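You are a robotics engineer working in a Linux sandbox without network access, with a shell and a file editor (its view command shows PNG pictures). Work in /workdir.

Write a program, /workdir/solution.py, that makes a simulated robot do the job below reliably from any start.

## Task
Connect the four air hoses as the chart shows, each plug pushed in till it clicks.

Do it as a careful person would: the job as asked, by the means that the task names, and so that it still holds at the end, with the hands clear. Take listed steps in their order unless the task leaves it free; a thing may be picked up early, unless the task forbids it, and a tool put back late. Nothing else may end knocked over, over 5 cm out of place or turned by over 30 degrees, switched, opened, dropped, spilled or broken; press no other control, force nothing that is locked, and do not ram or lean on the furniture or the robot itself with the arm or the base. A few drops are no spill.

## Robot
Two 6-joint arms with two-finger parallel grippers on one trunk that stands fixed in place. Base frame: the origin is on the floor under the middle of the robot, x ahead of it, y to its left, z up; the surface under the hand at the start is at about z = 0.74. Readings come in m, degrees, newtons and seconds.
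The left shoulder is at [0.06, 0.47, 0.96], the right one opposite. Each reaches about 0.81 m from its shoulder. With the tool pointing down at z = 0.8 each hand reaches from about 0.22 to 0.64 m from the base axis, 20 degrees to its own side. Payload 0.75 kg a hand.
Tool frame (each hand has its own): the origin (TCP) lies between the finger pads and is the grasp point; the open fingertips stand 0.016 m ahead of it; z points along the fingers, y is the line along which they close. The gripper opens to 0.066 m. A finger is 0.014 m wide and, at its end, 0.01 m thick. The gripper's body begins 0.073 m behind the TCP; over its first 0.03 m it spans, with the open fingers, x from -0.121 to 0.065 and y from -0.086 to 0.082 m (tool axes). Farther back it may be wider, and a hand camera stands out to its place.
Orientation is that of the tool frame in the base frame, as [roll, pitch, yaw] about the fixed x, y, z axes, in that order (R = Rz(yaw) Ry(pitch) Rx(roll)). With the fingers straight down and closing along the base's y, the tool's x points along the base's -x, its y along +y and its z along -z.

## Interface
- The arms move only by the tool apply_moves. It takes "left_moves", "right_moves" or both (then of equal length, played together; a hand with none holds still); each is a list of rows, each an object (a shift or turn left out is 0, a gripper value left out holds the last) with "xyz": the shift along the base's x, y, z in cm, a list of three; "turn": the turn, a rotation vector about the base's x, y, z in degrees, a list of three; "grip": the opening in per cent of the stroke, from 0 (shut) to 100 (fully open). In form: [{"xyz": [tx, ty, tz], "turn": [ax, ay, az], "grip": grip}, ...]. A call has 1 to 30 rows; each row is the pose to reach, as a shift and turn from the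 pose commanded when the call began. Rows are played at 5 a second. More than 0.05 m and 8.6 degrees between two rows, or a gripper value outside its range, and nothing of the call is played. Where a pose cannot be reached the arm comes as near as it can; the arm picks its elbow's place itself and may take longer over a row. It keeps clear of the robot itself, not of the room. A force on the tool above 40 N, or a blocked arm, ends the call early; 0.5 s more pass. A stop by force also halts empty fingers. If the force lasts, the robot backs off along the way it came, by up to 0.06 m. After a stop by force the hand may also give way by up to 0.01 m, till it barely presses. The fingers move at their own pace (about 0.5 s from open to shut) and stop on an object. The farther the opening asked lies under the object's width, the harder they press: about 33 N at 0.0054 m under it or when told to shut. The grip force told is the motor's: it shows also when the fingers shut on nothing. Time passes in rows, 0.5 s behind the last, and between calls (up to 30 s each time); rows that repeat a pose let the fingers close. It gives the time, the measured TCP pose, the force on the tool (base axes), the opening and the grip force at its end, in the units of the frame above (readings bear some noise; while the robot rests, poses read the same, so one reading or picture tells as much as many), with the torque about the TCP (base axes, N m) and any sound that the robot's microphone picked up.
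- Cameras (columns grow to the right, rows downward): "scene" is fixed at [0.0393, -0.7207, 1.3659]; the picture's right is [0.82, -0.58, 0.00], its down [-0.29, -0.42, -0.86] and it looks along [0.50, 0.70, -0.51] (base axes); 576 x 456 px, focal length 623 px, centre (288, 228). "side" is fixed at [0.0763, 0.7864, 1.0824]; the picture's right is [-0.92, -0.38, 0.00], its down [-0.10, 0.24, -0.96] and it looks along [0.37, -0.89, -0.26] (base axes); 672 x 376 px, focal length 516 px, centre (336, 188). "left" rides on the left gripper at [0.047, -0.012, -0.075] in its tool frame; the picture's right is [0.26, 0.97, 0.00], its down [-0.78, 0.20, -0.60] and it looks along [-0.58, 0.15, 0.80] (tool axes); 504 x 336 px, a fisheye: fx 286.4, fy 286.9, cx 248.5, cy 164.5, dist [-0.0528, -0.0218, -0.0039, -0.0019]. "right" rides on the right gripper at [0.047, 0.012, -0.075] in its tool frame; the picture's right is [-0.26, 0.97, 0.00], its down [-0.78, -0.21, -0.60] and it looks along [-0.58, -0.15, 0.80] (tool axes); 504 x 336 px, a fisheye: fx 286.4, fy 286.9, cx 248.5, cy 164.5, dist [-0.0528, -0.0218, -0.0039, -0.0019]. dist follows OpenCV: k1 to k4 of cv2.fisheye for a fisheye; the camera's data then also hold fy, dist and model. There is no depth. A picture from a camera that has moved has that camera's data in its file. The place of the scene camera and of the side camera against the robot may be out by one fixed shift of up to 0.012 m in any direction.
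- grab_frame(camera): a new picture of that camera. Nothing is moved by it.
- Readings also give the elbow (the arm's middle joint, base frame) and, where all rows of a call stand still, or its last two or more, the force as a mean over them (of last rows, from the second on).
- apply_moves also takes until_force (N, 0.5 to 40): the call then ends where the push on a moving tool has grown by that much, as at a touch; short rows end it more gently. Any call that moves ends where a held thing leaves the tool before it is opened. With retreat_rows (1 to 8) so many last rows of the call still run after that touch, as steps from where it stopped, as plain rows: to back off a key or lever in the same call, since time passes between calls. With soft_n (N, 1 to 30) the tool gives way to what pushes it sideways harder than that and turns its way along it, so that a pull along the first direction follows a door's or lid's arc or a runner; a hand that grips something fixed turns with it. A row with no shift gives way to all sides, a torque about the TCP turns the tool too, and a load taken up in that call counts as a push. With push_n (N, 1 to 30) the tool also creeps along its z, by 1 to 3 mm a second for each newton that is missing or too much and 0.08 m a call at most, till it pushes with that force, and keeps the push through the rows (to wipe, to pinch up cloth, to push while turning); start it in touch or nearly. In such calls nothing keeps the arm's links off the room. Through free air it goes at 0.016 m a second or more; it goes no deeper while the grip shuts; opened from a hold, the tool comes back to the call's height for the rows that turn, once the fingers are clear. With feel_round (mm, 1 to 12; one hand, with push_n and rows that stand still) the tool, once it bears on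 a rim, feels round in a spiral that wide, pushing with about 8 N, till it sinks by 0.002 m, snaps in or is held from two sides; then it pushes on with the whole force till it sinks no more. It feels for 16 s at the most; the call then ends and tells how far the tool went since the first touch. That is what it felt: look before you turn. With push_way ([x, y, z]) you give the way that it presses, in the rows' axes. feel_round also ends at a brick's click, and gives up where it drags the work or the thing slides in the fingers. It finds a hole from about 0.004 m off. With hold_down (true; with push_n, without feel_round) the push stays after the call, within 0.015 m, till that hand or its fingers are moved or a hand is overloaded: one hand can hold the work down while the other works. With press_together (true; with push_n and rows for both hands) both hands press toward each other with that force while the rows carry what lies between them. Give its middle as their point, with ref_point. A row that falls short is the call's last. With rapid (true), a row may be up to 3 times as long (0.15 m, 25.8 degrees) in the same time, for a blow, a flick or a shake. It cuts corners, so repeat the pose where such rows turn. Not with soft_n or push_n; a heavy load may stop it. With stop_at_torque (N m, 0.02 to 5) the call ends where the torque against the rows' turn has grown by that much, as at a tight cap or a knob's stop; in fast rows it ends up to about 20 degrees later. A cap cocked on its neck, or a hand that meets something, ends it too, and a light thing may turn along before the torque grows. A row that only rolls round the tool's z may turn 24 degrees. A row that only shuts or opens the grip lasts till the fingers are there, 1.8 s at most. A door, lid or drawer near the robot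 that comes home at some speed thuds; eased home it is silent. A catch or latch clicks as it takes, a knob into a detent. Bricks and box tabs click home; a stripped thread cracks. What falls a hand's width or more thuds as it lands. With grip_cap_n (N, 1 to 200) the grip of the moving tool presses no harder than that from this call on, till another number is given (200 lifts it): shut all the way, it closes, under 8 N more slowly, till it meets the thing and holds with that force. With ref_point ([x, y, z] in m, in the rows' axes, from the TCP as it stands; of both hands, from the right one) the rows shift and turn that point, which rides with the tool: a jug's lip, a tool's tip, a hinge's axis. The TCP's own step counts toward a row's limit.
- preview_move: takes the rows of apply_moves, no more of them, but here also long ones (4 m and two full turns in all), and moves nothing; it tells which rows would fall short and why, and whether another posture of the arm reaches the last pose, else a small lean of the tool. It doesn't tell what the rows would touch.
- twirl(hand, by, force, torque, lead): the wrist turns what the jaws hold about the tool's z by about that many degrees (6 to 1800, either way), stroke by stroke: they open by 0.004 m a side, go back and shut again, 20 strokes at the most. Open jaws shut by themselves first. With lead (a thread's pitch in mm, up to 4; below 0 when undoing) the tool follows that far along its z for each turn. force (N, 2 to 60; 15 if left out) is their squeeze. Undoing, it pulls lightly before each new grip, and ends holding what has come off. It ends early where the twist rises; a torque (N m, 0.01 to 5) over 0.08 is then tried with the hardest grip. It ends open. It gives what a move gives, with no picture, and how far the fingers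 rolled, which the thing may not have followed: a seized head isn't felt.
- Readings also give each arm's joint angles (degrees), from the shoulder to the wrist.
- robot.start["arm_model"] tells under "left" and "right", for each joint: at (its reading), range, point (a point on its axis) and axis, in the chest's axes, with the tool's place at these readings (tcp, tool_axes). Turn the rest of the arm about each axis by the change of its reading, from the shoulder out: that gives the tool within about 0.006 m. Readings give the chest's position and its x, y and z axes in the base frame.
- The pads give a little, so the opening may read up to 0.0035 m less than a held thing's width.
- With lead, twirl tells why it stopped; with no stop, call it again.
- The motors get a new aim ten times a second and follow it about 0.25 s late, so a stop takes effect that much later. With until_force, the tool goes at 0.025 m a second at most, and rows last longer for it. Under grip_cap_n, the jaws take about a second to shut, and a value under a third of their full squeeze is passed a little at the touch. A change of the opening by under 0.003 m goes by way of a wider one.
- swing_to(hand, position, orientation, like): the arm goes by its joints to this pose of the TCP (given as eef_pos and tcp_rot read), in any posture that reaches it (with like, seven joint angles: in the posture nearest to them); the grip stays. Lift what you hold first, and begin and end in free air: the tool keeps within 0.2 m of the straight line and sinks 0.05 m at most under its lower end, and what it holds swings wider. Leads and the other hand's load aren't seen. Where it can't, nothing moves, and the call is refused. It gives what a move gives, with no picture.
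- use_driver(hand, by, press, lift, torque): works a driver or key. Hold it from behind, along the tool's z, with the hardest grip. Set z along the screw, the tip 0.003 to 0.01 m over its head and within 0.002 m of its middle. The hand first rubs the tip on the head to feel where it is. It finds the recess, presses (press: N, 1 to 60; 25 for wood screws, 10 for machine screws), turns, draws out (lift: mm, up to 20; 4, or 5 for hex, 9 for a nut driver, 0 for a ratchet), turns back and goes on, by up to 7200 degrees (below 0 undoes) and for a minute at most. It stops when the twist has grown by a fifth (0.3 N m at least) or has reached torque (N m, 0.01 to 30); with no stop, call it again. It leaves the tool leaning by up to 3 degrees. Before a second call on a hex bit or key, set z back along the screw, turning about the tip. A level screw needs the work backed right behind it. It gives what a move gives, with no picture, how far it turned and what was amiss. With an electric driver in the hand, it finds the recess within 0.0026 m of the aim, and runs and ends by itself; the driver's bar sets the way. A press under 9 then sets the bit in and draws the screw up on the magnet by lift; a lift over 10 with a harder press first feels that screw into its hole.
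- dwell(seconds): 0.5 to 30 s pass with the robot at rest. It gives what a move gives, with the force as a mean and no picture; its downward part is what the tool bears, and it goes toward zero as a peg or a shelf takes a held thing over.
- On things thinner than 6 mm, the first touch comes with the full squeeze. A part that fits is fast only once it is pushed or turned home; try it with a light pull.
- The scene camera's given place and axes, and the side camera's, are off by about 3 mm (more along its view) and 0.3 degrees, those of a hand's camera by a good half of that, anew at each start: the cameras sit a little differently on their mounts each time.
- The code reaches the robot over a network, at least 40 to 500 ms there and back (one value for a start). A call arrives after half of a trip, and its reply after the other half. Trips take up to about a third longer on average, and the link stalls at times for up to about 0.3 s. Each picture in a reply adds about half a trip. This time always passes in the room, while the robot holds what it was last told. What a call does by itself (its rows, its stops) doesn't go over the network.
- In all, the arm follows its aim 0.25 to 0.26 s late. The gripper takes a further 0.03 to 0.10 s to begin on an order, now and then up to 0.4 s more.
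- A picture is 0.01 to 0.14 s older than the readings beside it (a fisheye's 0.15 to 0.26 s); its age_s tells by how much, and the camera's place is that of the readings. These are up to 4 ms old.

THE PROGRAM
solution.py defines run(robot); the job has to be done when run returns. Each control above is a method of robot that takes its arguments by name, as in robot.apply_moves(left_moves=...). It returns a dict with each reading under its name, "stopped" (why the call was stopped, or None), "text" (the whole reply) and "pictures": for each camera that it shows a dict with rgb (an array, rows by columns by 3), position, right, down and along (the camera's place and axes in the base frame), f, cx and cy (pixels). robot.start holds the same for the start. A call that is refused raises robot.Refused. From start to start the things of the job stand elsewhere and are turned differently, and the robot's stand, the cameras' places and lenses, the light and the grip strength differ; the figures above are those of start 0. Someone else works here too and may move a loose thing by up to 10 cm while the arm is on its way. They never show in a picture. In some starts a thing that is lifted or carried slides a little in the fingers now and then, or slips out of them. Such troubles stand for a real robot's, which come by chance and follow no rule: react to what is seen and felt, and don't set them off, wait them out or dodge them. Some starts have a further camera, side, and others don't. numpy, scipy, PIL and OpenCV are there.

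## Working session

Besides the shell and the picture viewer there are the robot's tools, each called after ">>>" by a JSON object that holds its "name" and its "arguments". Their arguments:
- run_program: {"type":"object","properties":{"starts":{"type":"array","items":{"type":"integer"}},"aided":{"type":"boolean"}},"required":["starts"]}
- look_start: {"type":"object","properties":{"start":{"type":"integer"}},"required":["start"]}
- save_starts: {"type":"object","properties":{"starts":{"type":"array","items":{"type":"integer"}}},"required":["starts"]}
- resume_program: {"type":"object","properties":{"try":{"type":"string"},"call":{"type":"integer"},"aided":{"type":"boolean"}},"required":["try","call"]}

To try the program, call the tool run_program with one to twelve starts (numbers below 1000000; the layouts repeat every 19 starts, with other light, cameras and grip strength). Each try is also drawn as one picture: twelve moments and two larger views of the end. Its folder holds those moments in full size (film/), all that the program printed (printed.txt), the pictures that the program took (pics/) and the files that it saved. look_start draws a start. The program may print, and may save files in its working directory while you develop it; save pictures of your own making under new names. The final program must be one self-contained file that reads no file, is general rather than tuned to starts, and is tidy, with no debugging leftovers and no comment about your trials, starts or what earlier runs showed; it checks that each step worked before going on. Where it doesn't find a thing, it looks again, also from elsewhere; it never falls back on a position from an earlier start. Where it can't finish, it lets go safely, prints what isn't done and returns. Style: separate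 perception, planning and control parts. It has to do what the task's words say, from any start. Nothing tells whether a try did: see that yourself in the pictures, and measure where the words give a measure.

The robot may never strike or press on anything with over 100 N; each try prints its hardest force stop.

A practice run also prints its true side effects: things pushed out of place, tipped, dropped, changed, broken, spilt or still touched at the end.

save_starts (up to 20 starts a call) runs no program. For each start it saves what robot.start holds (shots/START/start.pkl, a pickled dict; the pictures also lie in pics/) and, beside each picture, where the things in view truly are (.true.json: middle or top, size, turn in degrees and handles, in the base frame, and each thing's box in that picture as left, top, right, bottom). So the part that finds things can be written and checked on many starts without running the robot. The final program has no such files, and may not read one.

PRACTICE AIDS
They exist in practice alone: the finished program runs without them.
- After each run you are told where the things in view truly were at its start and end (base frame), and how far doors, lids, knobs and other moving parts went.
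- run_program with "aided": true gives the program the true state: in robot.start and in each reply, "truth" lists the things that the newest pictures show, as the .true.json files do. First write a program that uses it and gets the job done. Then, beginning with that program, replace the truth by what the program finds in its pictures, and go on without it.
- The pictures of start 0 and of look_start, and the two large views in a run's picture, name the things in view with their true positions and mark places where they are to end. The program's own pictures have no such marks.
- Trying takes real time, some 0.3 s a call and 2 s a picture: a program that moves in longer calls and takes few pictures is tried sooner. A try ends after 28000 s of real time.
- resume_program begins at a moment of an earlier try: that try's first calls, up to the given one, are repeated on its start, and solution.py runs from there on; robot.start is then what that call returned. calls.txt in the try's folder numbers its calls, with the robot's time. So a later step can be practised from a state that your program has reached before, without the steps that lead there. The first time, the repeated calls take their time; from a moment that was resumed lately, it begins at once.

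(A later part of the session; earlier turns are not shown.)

```bash
cd /workdir && wc -l src/*.py && cat build.sh && cat src/p0_geometry.py src/p1_perception.py
```

```text
    75 src/dev.py
   229 src/p0_geometry.py
   360 src/p1_perception.py
   321 src/p2_plugs.py
   185 src/p3_chart.py
   313 src/p4_planning.py
   423 src/p5_control.py
   207 src/p6_job.py
  2113 total
#!/bin/bash
cd /workdir/src
if [ "$1" = final ]; then cat p?_*.py > ../solution.py; else cat p?_*.py dev.py > ../solution.py; fi
python3 -m py_compile ../solution.py && wc -l ../solution.py
"""Connects four air hoses between a valve block and four devices, as the hose chart shows.

Geometry    frames, arm kinematics and the measures of plugs, fixture and gripper
Perception  finds fixture, chart and plugs in the hand cameras and calibrates the arms on the way
Planning    chooses the next plug, the arm, the grasp and, where needed, a place to hand it over
Control     moves the soft arms precisely, picks, lays down and inserts plugs
Job         repeats look, plan and act until every plug is seen to be home

Lengths are in metres, angles in radians unless a name says otherwise, poses are 4 x 4 matrices.
"""
import functools
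import itertools
from dataclasses import dataclass

import cv2
import numpy as np
from scipy.ndimage import map_coordinates
from scipy.optimize import linear_sum_assignment
from scipy.spatial.transform import Rotation

# ======================================================================================
# Geometry
# ======================================================================================

HANDS = ("left", "right")
SIDE = {"left": 1, "right": -1}
COLOURS = ("red", "yellow", "green", "blue")
X, Y, Z = np.eye(3)

TABLE_Z = 0.74

# Plug frame: origin in the middle of the eight-sided barrel, x toward the nipple.
BARREL_RADIUS = 0.008
BARREL_HALF = 0.014
PLUG_TIP = 0.028
PLUG_TAIL = -0.022
NIPPLE_LENGTH = PLUG_TIP - BARREL_HALF
HOSE_LENGTH = 0.45

# Fixture frame: origin on the common face, in the middle of the row of ports; x points inward.
PORT_HEIGHT = 0.04
PORT_Y = np.array([0.285, 0.172, 0.066, 0.022, -0.022, -0.066, -0.172, -0.285])
VALVE_PORTS = (2, 3, 4, 5)
DEVICE_PORTS = (0, 1, 6, 7)
RING_RADII = (0.0104, 0.00655, 0.0042)
NUMBER_PLATE = (0.00975, 0.0172, 0.0372)
NAME_PLATE = (0.0289, 0.0193, 0.0364)
FIXTURE_BOXES = np.array(
    [[(0.0, -0.088, -0.04), (0.045, 0.088, 0.04)], [(0.005, -0.082, 0.04), (0.04, 0.082, 0.07)]]
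    + [[(0.0, y - 0.03, -0.04), (0.045, y + 0.03, 0.04)] for y in PORT_Y[list(DEVICE_PORTS)]]
    + [[(front, PORT_Y[port] - half, 0.04), (0.042, PORT_Y[port] + half, top)]
       for port, front, half, top in ((0, 0.002, 0.02, 0.082), (1, 0.008, 0.028, 0.108),
                                      (6, 0.002, 0.02, 0.082), (7, 0.01, 0.012, 0.087))])

# Tool frame: sections of a finger as (z, half width in x, thickness in y).
FINGER_SECTIONS = ((0.016, 0.006, 0.002), (-0.012, 0.014, 0.014), (-0.032, 0.022, 0.025),
                   (-0.05, 0.028, 0.029), (-0.073, 0.021, 0.029))
HAND_BOXES = np.array([[(-0.02, -0.08, -0.099), (0.02, 0.08, -0.073)],
                       [(-0.042, -0.021, -0.135), (0.01, 0.021, -0.099)],
                       [(-0.121, -0.021, -0.137), (-0.068, 0.021, -0.095)],
                       [(0.04, -0.035, -0.095), (0.065, 0.035, -0.072)],
                       [(-0.04, -0.04, -0.22), (0.04, 0.04, -0.135)]])
FULL_OPENING = 0.066


def other_hand(hand):
    return HANDS[1 - HANDS.index(hand)]


def turn(axis, angle):
    return cv2.Rodrigues(np.asarray(axis, float) * angle)[0]


def frame(rotation=np.eye(3), position=(0, 0, 0)):
    pose = np.eye(4)
    pose[:3, :3], pose[:3, 3] = rotation, position
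    return pose


def inverse(pose):
    return frame(pose[:3, :3].T, -pose[:3, :3].T @ pose[:3, 3])


def carry(pose, points):
    return np.asarray(points) @ pose[:3, :3].T + pose[:3, 3]


def moved(pose, shift):
    """The pose shifted along the axes that it is given in."""
    return frame(pose[:3, :3], pose[:3, 3] + shift)


def twisted(pose, twist):
    """The pose shifted and turned (rotation vector) along its own axes."""
    return pose @ frame(turn(twist[3:6], 1.0), twist[:3])


def twist_between(first, second):
    step = inverse(first) @ second
    return np.r_[step[:3, 3], Rotation.from_matrix(step[:3, :3]).as_rotvec()]


def distance(first, second):
    return np.linalg.norm(first[:3, 3] - second[:3, 3])


def heading(pose):
    return np.arctan2(pose[1, 0], pose[0, 0])


def unit(vectors):
    return vectors / np.linalg.norm(vectors, axis=-1, keepdims=True)


def nearest_rotation(matrix):
    left, _, right = np.linalg.svd(matrix)
    return left @ right


def angle_about(axis, first, second):
    return np.arctan2(np.linalg.det([axis, first, second]),
                      first @ second - (axis @ first) * (axis @ second))


def tool_axes(yaw, lean, roll=0.0):
    """Fingers down, leaning toward the heading yaw, the hand rolled about that heading."""
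    return turn(Z, yaw) @ turn(X, roll) @ turn(Y, -lean) @ np.diag([-1.0, 1.0, -1.0])


def lying_pose(x, y, yaw):
    """A plug that lies flat on the table."""
    return frame(turn(Z, yaw), (x, y, TABLE_Z + BARREL_RADIUS))


def port_pose(fixture, port, depth=NIPPLE_LENGTH, roll=0.0):
    """A plug on a port's axis, its tip this deep behind the face."""
    return fixture @ frame(turn(X, roll), (depth - PLUG_TIP, PORT_Y[port], 0))


def held_pose(axis, place):
    """The pose in the tool's frame of a plug with this axis, its z on the side of the wrist."""
    across = unit(np.cross(axis, Z))
    return frame(np.c_[axis, across, np.cross(axis, across)], place)


def squared(held):
    """A plug's pose in the tool's frame as the flat pads leave it: in their middle plane."""
    return held_pose(unit(held[:3, 0] * (1, 0, 1)), held[:3, 3] * (1, 0, 1))


def prism(radius, start, end):
    """The corners of an eight-sided rod along x."""
    angles = np.pi / 8 + np.arange(8) * np.pi / 4
    ring = np.c_[np.zeros(8), np.cos(angles), np.sin(angles)] * radius / np.cos(np.pi / 8)
    return np.vstack([ring + start * X, ring + end * X])


BARREL = prism(BARREL_RADIUS, -BARREL_HALF, BARREL_HALF)
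NIPPLE = prism(0.004, BARREL_HALF, PLUG_TIP)


def finger_sections(opening, side):
    """The four corners of each cross-section of one finger, from the tip back."""
    return np.array([[(x * half, side * (opening / 2 + y * thick), z)
                      for x, y in ((1, 0), (1, 1), (-1, 1), (-1, 0))]
                     for z, half, thick in FINGER_SECTIONS])


class Chain:
    """Kinematics of a six-joint arm with a spherical wrist."""

    JOINTS = [0, 1, 3, 4, 5, 6]

    def __init__(self, model, chest):
        angles = np.radians(model["at"])[self.JOINTS]
        self.limits = np.radians(model["range"])[self.JOINTS]
        self.axes = unit(np.array(model["axis"])[self.JOINTS]) @ chest[:3, :3].T
        self.points = carry(chest, np.array(model["point"])[self.JOINTS])
        self.tool = chest @ frame(nearest_rotation(np.array(model["tool_axes"]).T), model["tcp"])
        self.ahead = turn(self.axes[0], -angles[0]) @ (self.points[4] - self.points[1])
        self.tool, self.axes, self.points = self.posture(-angles)
        self.wrist = carry(inverse(self.tool), self.points[4])

    def posture(self, angles):
        """The tool's pose, and each joint's axis and a point on it."""
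        rotation, shift, axes, points = np.eye(3), np.zeros(3), [], []
        for axis, point, angle in zip(self.axes, self.points, angles):
            axes.append(rotation @ axis)
            points.append(rotation @ point + shift)
            rotation = rotation @ turn(axis, angle)
            shift = points[-1] - rotation @ point
        return frame(rotation, shift) @ self.tool, np.array(axes), np.array(points)

    def forward(self, angles):
        return self.posture(angles)[0]

    def torques(self, angles, force):
        """The joint torques with which the tool exerts this force."""
        tool, axes, points = self.posture(angles)
        return np.cross(axes, tool[:3, 3] - points) @ force

    def holding_torques(self, angles):
        """The joint torques that bear the weight of upper arm, forearm and hand."""
        tool, axes, points = self.posture(angles)
        parts = (((points[1] + points[2]) / 2, 7.8, 2), ((points[2] + points[4]) / 2, 8.8, 4),
                 (carry(tool, (0, 0, -0.11)), 8.8, 6))
        return sum(weight * np.cross(axes, middle - points)[:, 2] * (np.arange(6) < joints)
                   for middle, weight, joints in parts)

    def solve(self, pose):
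        """Joint angles for a tool pose, elbow up and wrist bent down; stretched if out of reach."""
        axes, points = self.axes, self.points
        reach = carry(pose, self.wrist) - points[1]
        upper, fore = points[2] - points[1], points[4] - points[2]
        cosine = ((reach @ reach - upper @ upper - fore @ fore)
                  / (2 * np.linalg.norm(upper) * np.linalg.norm(fore)))
        elbow = np.arccos(np.clip(cosine, -1, 1)) - angle_about(axes[2], upper, fore)
        waist = angle_about(axes[0], self.ahead, reach)
        shoulder = angle_about(axes[1], upper + turn(axes[2], elbow) @ fore,
                               turn(axes[0], -waist) @ reach)
        arm = turn(axes[0], waist) @ turn(axes[1], shoulder) @ turn(axes[2], elbow)
        rest = arm.T @ pose[:3, :3] @ self.tool[:3, :3].T
        bend = np.arccos(np.clip(axes[5] @ rest @ axes[5], -1, 1))
        forearm = angle_about(axes[3], turn(axes[4], bend) @ axes[5], rest @ axes[5])
        rest = (turn(axes[3], forearm) @ turn(axes[4], bend)).T @ rest
        spin = angle_about(axes[5], axes[4], rest @ axes[4])
        return np.array([waist, shoulder, elbow, forearm, bend, spin])


# ======================================================================================
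# Perception
# ======================================================================================

def sample(image, pixels):
    return map_coordinates(image, [pixels[..., 1], pixels[..., 0]], order=1, mode="nearest")


def grown(mask, pixels):
    disc = cv2.getStructuringElement(cv2.MORPH_ELLIPSE, (2 * pixels + 1, 2 * pixels + 1))
    return cv2.dilate(mask.astype(np.uint8), disc) > 0


def bridged(mask, pixels):
    """The mask with its gaps of up to twice this width filled."""
    return ~grown(~grown(mask, pixels), pixels)


def fill_hull(image, pixels):
    hull = cv2.convexHull(np.round(pixels * 16).astype(np.int32))
    cv2.fillConvexPoly(image, hull, 1, shift=4)
    return image


class Picture:
    """A hand camera's picture, split into colour layers, with the camera's pose."""

    def __init__(self, data, camera, tool, opening):
        self.camera, self.tool = camera, tool
        self.focal = np.array([data["f"], data.get("fy", data["f"])])
        self.centre = np.array([data["cx"], data["cy"]])
        self.distortion = np.r_[np.asarray(data["dist"])[::-1], 1.0]
        self.shape = data["rgb"].shape[:2]
        self._split_colours(data["rgb"].astype(np.float32))
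        self.hidden = self._fingers(opening)

    def _split_colours(self, rgb):
        grey = rgb.mean(axis=2)
        bright = grey > 0.7 * np.percentile(grey, 90)
        rgb = cv2.GaussianBlur(rgb / np.median(rgb[bright], axis=0).astype(np.float32), (0, 0), 0.7)
        red, green, blue = np.moveaxis(rgb, 2, 0)
        self.layers = {"red": red - np.maximum(green, blue),
                       "yellow": np.minimum(red, green) - blue - np.abs(red - green) / 2,
                       "green": green - np.maximum(red, blue),
                       "blue": blue - red,
                       "brass": (red + green) / 2 - blue,
                       "light": rgb.mean(axis=2),
                       "dark": -rgb.mean(axis=2)}
        self.value = rgb.max(axis=2)
        self.masks, self.traces = {}, {}
        for colour, purity in (("red", 0.33), ("yellow", 0.3), ("green", 0.2), ("blue", 0.42)):
            strength = self.layers[colour] / (purity * (self.value + 0.08))
            glints = bridged(strength > 1, 8) & (strength > 0.35) & (self.value > 0.6)
            self.masks[colour], self.traces[colour] = (strength > 1) | glints, strength > 0.6

    def other_colours(self, colour):
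        """The pixels of other hoses and plugs, which may lie in front of one of this colour."""
        others = np.any([self.masks[other] for other in COLOURS if other != colour], axis=0)
        return grown(others, 2) & ~self.masks[colour]

    def _fingers(self, opening):
        region = np.zeros(self.shape, np.uint8)
        for side in (-1, 1):
            sections = carry(self.tool, finger_sections(opening, side))
            steps = np.concatenate([np.linspace(a, b, 4) for a, b in zip(sections, sections[1:])])
            for pair in zip(steps, steps[1:]):
                fill_hull(region, self.project(np.vstack(pair)))
        dark = cv2.morphologyEx((self.value < 0.45).astype(np.uint8), cv2.MORPH_OPEN, np.ones((2, 2)))
        coloured = np.any(list(self.masks.values()), axis=0)
        return grown(grown(region, 14) & (dark > 0) & ~coloured, 2)

    def project(self, points):
        local = (np.asarray(points) - self.camera[:3, 3]) @ self.camera[:3, :3]
        radius = np.maximum(np.hypot(local[..., 0], local[..., 1]), 1e-9)
        angle = np.minimum(np.arctan2(radius, local[..., 2]), 1.35)
        scale = angle * np.polyval(self.distortion, angle ** 2) / radius
        return local[..., :2] * scale[..., None] * self.focal + self.centre

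    def rays(self, pixels):
        flat = (np.asarray(pixels) - self.centre) / self.focal
        radius = angle = np.maximum(np.linalg.norm(flat, axis=-1, keepdims=True), 1e-9)
        for _ in range(10):
            angle = np.minimum(radius / np.polyval(self.distortion, angle ** 2), 1.35)
        local = np.concatenate([flat / radius * np.sin(angle), np.cos(angle)], axis=-1)
        return local @ self.camera[:3, :3].T

    def on_level(self, pixels, height):
        """Where the pixels' rays meet a level plane; far away if they miss it."""
        rays = self.rays(pixels)
        return self.camera[:3, 3] + rays * (height - self.camera[2, 3]) / np.minimum(rays[..., 2:], -0.02)

    def range_to(self, points):
        return np.linalg.norm(np.asarray(points) - self.camera[:3, 3], axis=-1)

    def shows(self, pixels, border=4):
        """Which pixels lie in the picture and are not hidden."""
        size = np.array(self.shape[::-1])
        inside = np.all((pixels >= border) & (pixels <= size - 1 - border), axis=-1)
        cells = np.clip(np.round(pixels).astype(int), 0, size - 1)
        return inside & ~self.hidden[cells[..., 1], cells[..., 0]]

    def silhouette(self, points):
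        return fill_hull(np.zeros(self.shape, np.uint8), self.project(points)) > 0

    def flattened(self, image, points):
        """The image resampled on a grid of points."""
        pixels = self.project(points).astype(np.float32)
        return cv2.remap(image.astype(np.float32), pixels[..., 0], pixels[..., 1], cv2.INTER_LINEAR)


# --- fitting models to edges ----------------------------------------------------------

@dataclass
class Fit:
    pose: np.ndarray
    information: np.ndarray
    edges: int
    support: float


def find_edges(layer, pixels, normals, reach):
    """Offset along each normal and steepness of the nearest place where the layer falls off."""
    steps = np.arange(-reach - 1, reach + 1.01, 0.5)
    profile = sample(layer, pixels[:, None] + steps[None, :, None] * normals[:, None])
    fall, steps = profile[:, :-2] - profile[:, 2:], steps[1:-1]
    rows = np.arange(len(pixels))
    best = (fall * np.exp(-0.6 * (steps / reach) ** 2))[:, 1:-1].argmax(axis=1) + 1
    for _ in range(2):
        climb = np.sign(fall[rows, best + 1] - fall[rows, best - 1]).astype(int)
        higher = fall[rows, best + climb] > fall[rows, best]
        best = np.clip(best + climb * higher, 1, len(steps) - 2)
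    before, peak, after = (fall[rows, best + shift] for shift in (-1, 0, 1))
    offset = steps[best] + 0.25 * (before - after) / np.minimum(before - 2 * peak + after, -1e-6)
    return offset, peak * ((peak >= before) & (peak >= after))


def fit_outline(picture, outline, expected, spread, reaches, start=None, faintest=0.035):
    """The pose at which a model's outline meets the picture's edges.

    outline(pose) gives points in the model's frame, their outward normals in the picture and
    the layers that they show in. spread is the covariance of the twist from the expected pose.
    A seventh unknown takes up the swelling of outlines by blur.
    """
    prior = np.zeros((7, 7))
    prior[:6, :6], prior[6, 6] = np.linalg.inv(spread), 1 / 0.25 ** 2
    state = np.r_[np.zeros(6) if start is None else twist_between(expected, start), 0.0]
    for reach in reaches:
        points, normals, layers = outline(twisted(expected, state))
        pixels = picture.project(carry(twisted(expected, state), points))
        offsets, steepness = np.zeros((2, len(points)))
        for name in set(layers):
            rows = layers == name
            offsets[rows], steepness[rows] = find_edges(picture.layers[name], pixels[rows],
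                                                        normals[rows], reach)
        found = steepness > faintest
        if found.sum() < 8:
            return None
        points, normals = points[found], normals[found]
        targets = pixels[found] + offsets[found, None] * normals

        def misses(trial):
            seen = picture.project(carry(twisted(expected, trial), points))
            return ((seen - targets) * normals).sum(axis=1) + trial[6]

        slopes = np.array([misses(state + 1e-5 * step) - misses(state) for step in np.eye(7)]).T / 1e-5
        for _ in range(4):
            miss = misses(state)
            weights = 1 / (1 + (miss / (0.25 * reach)) ** 2) / max(0.6, 0.3 * reach) ** 2
            data = (slopes.T * weights) @ slopes
            state = state - np.linalg.solve(data + prior, slopes.T @ (weights * miss) + prior @ state)
    edges = int((np.abs(misses(state)) < 1).sum())
    information = data[:6, :6] - np.outer(data[6, :6], data[6, :6]) / (data[6, 6] + prior[6, 6])
    return Fit(twisted(expected, state), information, edges, edges / len(found))


# --- the fixture ----------------------------------------------------------------------

def face_edges():
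    """Points on the edges of the ports and plates: place, outward direction, layer and port."""
    angles = np.arange(20) * np.pi / 10
    circle = np.c_[np.zeros(20), np.cos(angles), np.sin(angles)]
    edges = []
    for port, centre in enumerate(np.outer(PORT_Y, Y)):
        for radius, sign, layer in zip(RING_RADII, (1, -1, 1), ("brass", "brass", "dark")):
            edges += [(centre + radius * way, sign * way, layer, port) for way in circle]
        (half, low, high), layer = (NAME_PLATE, "light") if port in DEVICE_PORTS else (NUMBER_PLATE, "dark")
        for y in np.linspace(-0.8 * half, 0.8 * half, 10):
            edges += [(centre + (0, y, low), -Z, layer, port), (centre + (0, y, high), Z, layer, port)]
        for z in np.linspace(low + 0.003, high - 0.003, 5):
            edges += [(centre + (0, -half, z), -Y, layer, port), (centre + (0, half, z), Y, layer, port)]
    return [np.array(column) for column in zip(*edges)]


FACE_EDGES = face_edges()


def fixture_silhouette(picture, fixture):
    return np.any([picture.silhouette(carry(fixture, list(itertools.product(*zip(low, high)))))
                   for low, high in FIXTURE_BOXES], axis=0)


def fit_face(picture, expected, spread, taken, start=None):
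    """The fixture's pose by the edges of its free ports and of its plates."""
    points, outward, layers, ports = FACE_EDGES
    usable = ~(np.isin(ports, list(taken)) & (points[:, 2] < 0.012))
    hoses = grown(picture.masks["red"] | picture.masks["green"] | picture.masks["blue"], 2)

    def outline(pose):
        pixels = picture.project(carry(pose, points))
        along = picture.project(carry(pose, points + 0.001 * np.cross(outward, X))) - pixels
        out = picture.project(carry(pose, points + 0.001 * outward)) - pixels
        normals = unit(along[:, ::-1] * (1, -1) + 1e-9)
        scale = (normals * out).sum(axis=1)
        normals *= np.sign(scale)[:, None]
        keep = (usable & (np.abs(scale) > np.where(points[:, 2] < 0.012, 0.65, 0.4))
                & picture.shows(pixels + 2 * normals) & picture.shows(pixels - 2 * normals)
                & (sample(hoses.astype(np.float32), pixels) == 0))
        return points[keep], normals[keep], layers[keep]

    return fit_outline(picture, outline, expected, spread, (5, 3, 2, 2), start)


def find_rings(picture, near):
    """Pixels of brass rings, looked for on an upright plane through the point near."""
    ys, zs = np.meshgrid(np.arange(-0.55, 0.55, 0.001), np.arange(-0.08, 0.08, 0.001))
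    grid = near + np.dstack([np.zeros_like(ys), ys, zs])
    brass = picture.flattened(picture.layers["brass"] / (picture.layers["light"] + 0.12), grid)
    best = np.zeros_like(brass)
    for scale in (0.7, 0.85, 1.0, 1.2):
        half = int(14 * scale)
        radius = np.hypot(*np.mgrid[-half:half + 1, -half:half + 1]) / scale
        ring = cv2.GaussianBlur(((radius > 6) & (radius < 10)).astype(np.float32), (0, 0), 1.2)
        ring -= ring.mean()
        padded = cv2.copyMakeBorder(brass, half, half, half, half, cv2.BORDER_CONSTANT)
        contrast = cv2.matchTemplate(padded, ring, cv2.TM_CCORR) / (ring ** 2).sum()
        best = np.maximum(best, cv2.matchTemplate(padded, ring, cv2.TM_CCOEFF_NORMED) * (contrast > 0.12))
    peaks = (best == cv2.dilate(best, np.ones((15, 15)))) & (best > 0.62)
    return picture.project(grid[peaks])


def match_rings(picture, expected, spread, needed):
    """A rough pose of the fixture from the pattern of its rings, and how many rings agree."""
    rings = find_rings(picture, expected[:3, 3])
    prior = np.linalg.inv(spread)
    ports = np.outer(PORT_Y, Y)

    def seen(twist):
        return picture.project(carry(twisted(expected, twist), ports))

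    def adjust(twist, port_rows, ring_rows):
        for _ in range(3):
            base = seen(twist)[port_rows]
            slopes = np.array([(seen(twist + 1e-5 * step)[port_rows] - base).ravel()
                               for step in np.eye(6)]).T / 1e-5
            miss = (base - rings[ring_rows]).ravel()
            twist = twist - np.linalg.solve(slopes.T @ slopes + prior, slopes.T @ miss + prior @ twist)
        return twist

    best, best_score = None, -np.inf
    for port, ring in itertools.product(range(len(ports)), range(len(rings))):
        twist, port_rows = adjust(np.zeros(6), [port], [ring]), []
        if twist @ prior @ twist > 16:
            continue
        for allowance in (0.2, 0.15, 0.08, 0.0):
            gaps = np.linalg.norm(seen(twist)[:, None] - rings[None], axis=2)
            apart = np.linalg.norm(seen(twist) - rings[ring], axis=1)
            limit = 3 + allowance * apart * (apart < 80 if allowance == 0.2 else 1)
            port_rows = np.flatnonzero((gaps.min(axis=1) < limit)
                                       & (gaps.argmin(axis=0)[gaps.argmin(axis=1)] == np.arange(len(ports))))
            if len(port_rows):
                twist = adjust(twist, port_rows, gaps.argmin(axis=1)[port_rows])
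        score = len(port_rows) - 0.1 * twist @ prior @ twist
        if len(port_rows) >= needed and score > best_score:
            best, best_score = twisted(expected, twist), score
    return best


class Calibration:
    """The arms' joint offsets, the cameras' mounts and the fixture's place, from views of its face.

    The unknowns are, for each hand, six joint offsets and a twist of the camera, and then the
    fixture's x, y and yaw.
    """

    ARM_SPREAD = np.r_[np.radians([2, 2, 2, 3, 3, 3]), 0.0015, 0.0015, 0.002, np.radians([0.25] * 3)]
    FIXTURE_SPREAD = np.array([0.06, 0.12, np.radians(3)])
    FIXTURE_GUESS = np.array([0.53, 0.0, 0.0])
    VIEW_SPREAD = np.r_[[0.0004] * 3, np.radians([0.15] * 3)]

    def __init__(self, chains, mounts):
        self.chains, self.mounts = chains, mounts
        self.prior = np.diag(np.r_[self.ARM_SPREAD, self.ARM_SPREAD, self.FIXTURE_SPREAD] ** -2.0)
        self.values = np.zeros(27)
        self.covariance = np.linalg.inv(self.prior)
        self.views = []

    @staticmethod
    def _block(hand):
        return slice(12 * HANDS.index(hand), 12 * HANDS.index(hand) + 12)

    def offsets(self, hand):
        return self.values[self._block(hand)][:6]

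    def mount(self, hand):
        return twisted(self.mounts[hand], self.values[self._block(hand)][6:])

    def tool(self, hand, joints):
        """The true pose of the tool at these joint readings."""
        return self.chains[hand].forward(joints + self.offsets(hand))

    def joints(self, hand, pose):
        """The joint readings at which the tool truly has this pose."""
        return self.chains[hand].solve(pose) - self.offsets(hand)

    @property
    def fixture(self):
        x, y, yaw = self.FIXTURE_GUESS + self.values[24:]
        return frame(turn(Z, yaw), (x, y, TABLE_Z + PORT_HEIGHT))

    def count(self, hand):
        return sum(view[0] == hand for view in self.views)

    def _predict(self, hand, joints):
        """The fixture as the camera should see it, its slopes by the unknowns, and a view's noise."""
        tool, axes, points = self.chains[hand].posture(joints + self.offsets(hand))
        camera, fixture = tool @ self.mount(hand), self.fixture
        local = inverse(fixture)
        eye = local @ camera
        axes, points = axes @ local[:3, :3].T, carry(local, points)
        by_joints = np.c_[np.cross(points, axes), axes].T
        by_camera = np.block([[eye[:3, :3], np.cross(eye[:3, 3], eye[:3, :3].T).T],
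                              [np.zeros((3, 3)), eye[:3, :3]]])
        slopes = np.zeros((6, 27))
        slopes[:, self._block(hand)] = -np.c_[by_joints, by_camera]
        slopes[:3, 24:26], slopes[5, 26] = local[:3, :2], 1
        noise = by_camera @ np.diag(self.VIEW_SPREAD ** 2) @ by_camera.T
        return inverse(camera) @ fixture, slopes, noise

    def spread(self, hand, joints):
        """The covariance of the fixture's pose as seen from these joint readings."""
        _, slopes, noise = self._predict(hand, joints)
        return slopes @ self.covariance @ slopes.T + noise

    def add_view(self, hand, joints, seen, information):
        """Take in a fit of the fixture (pose in the camera's frame) and solve anew."""
        self.views.append((hand, joints, seen, information))
        for _ in range(3):
            normal, pull = self.prior.copy(), self.prior @ self.values
            for view_hand, view_joints, view_seen, view_information in self.views:
                predicted, slopes, noise = self._predict(view_hand, view_joints)
                miss = twist_between(view_seen, predicted)
                weight = view_information @ np.linalg.inv(np.eye(6) + noise @ view_information)
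                if len(self.views) > 6:
                    weight = weight / (1 + miss @ weight @ miss / 40)
                normal += slopes.T @ weight @ slopes
                pull += slopes.T @ weight @ miss
            self.values = self.values - np.linalg.solve(normal, pull)
        self.covariance = np.linalg.inv(normal)
```

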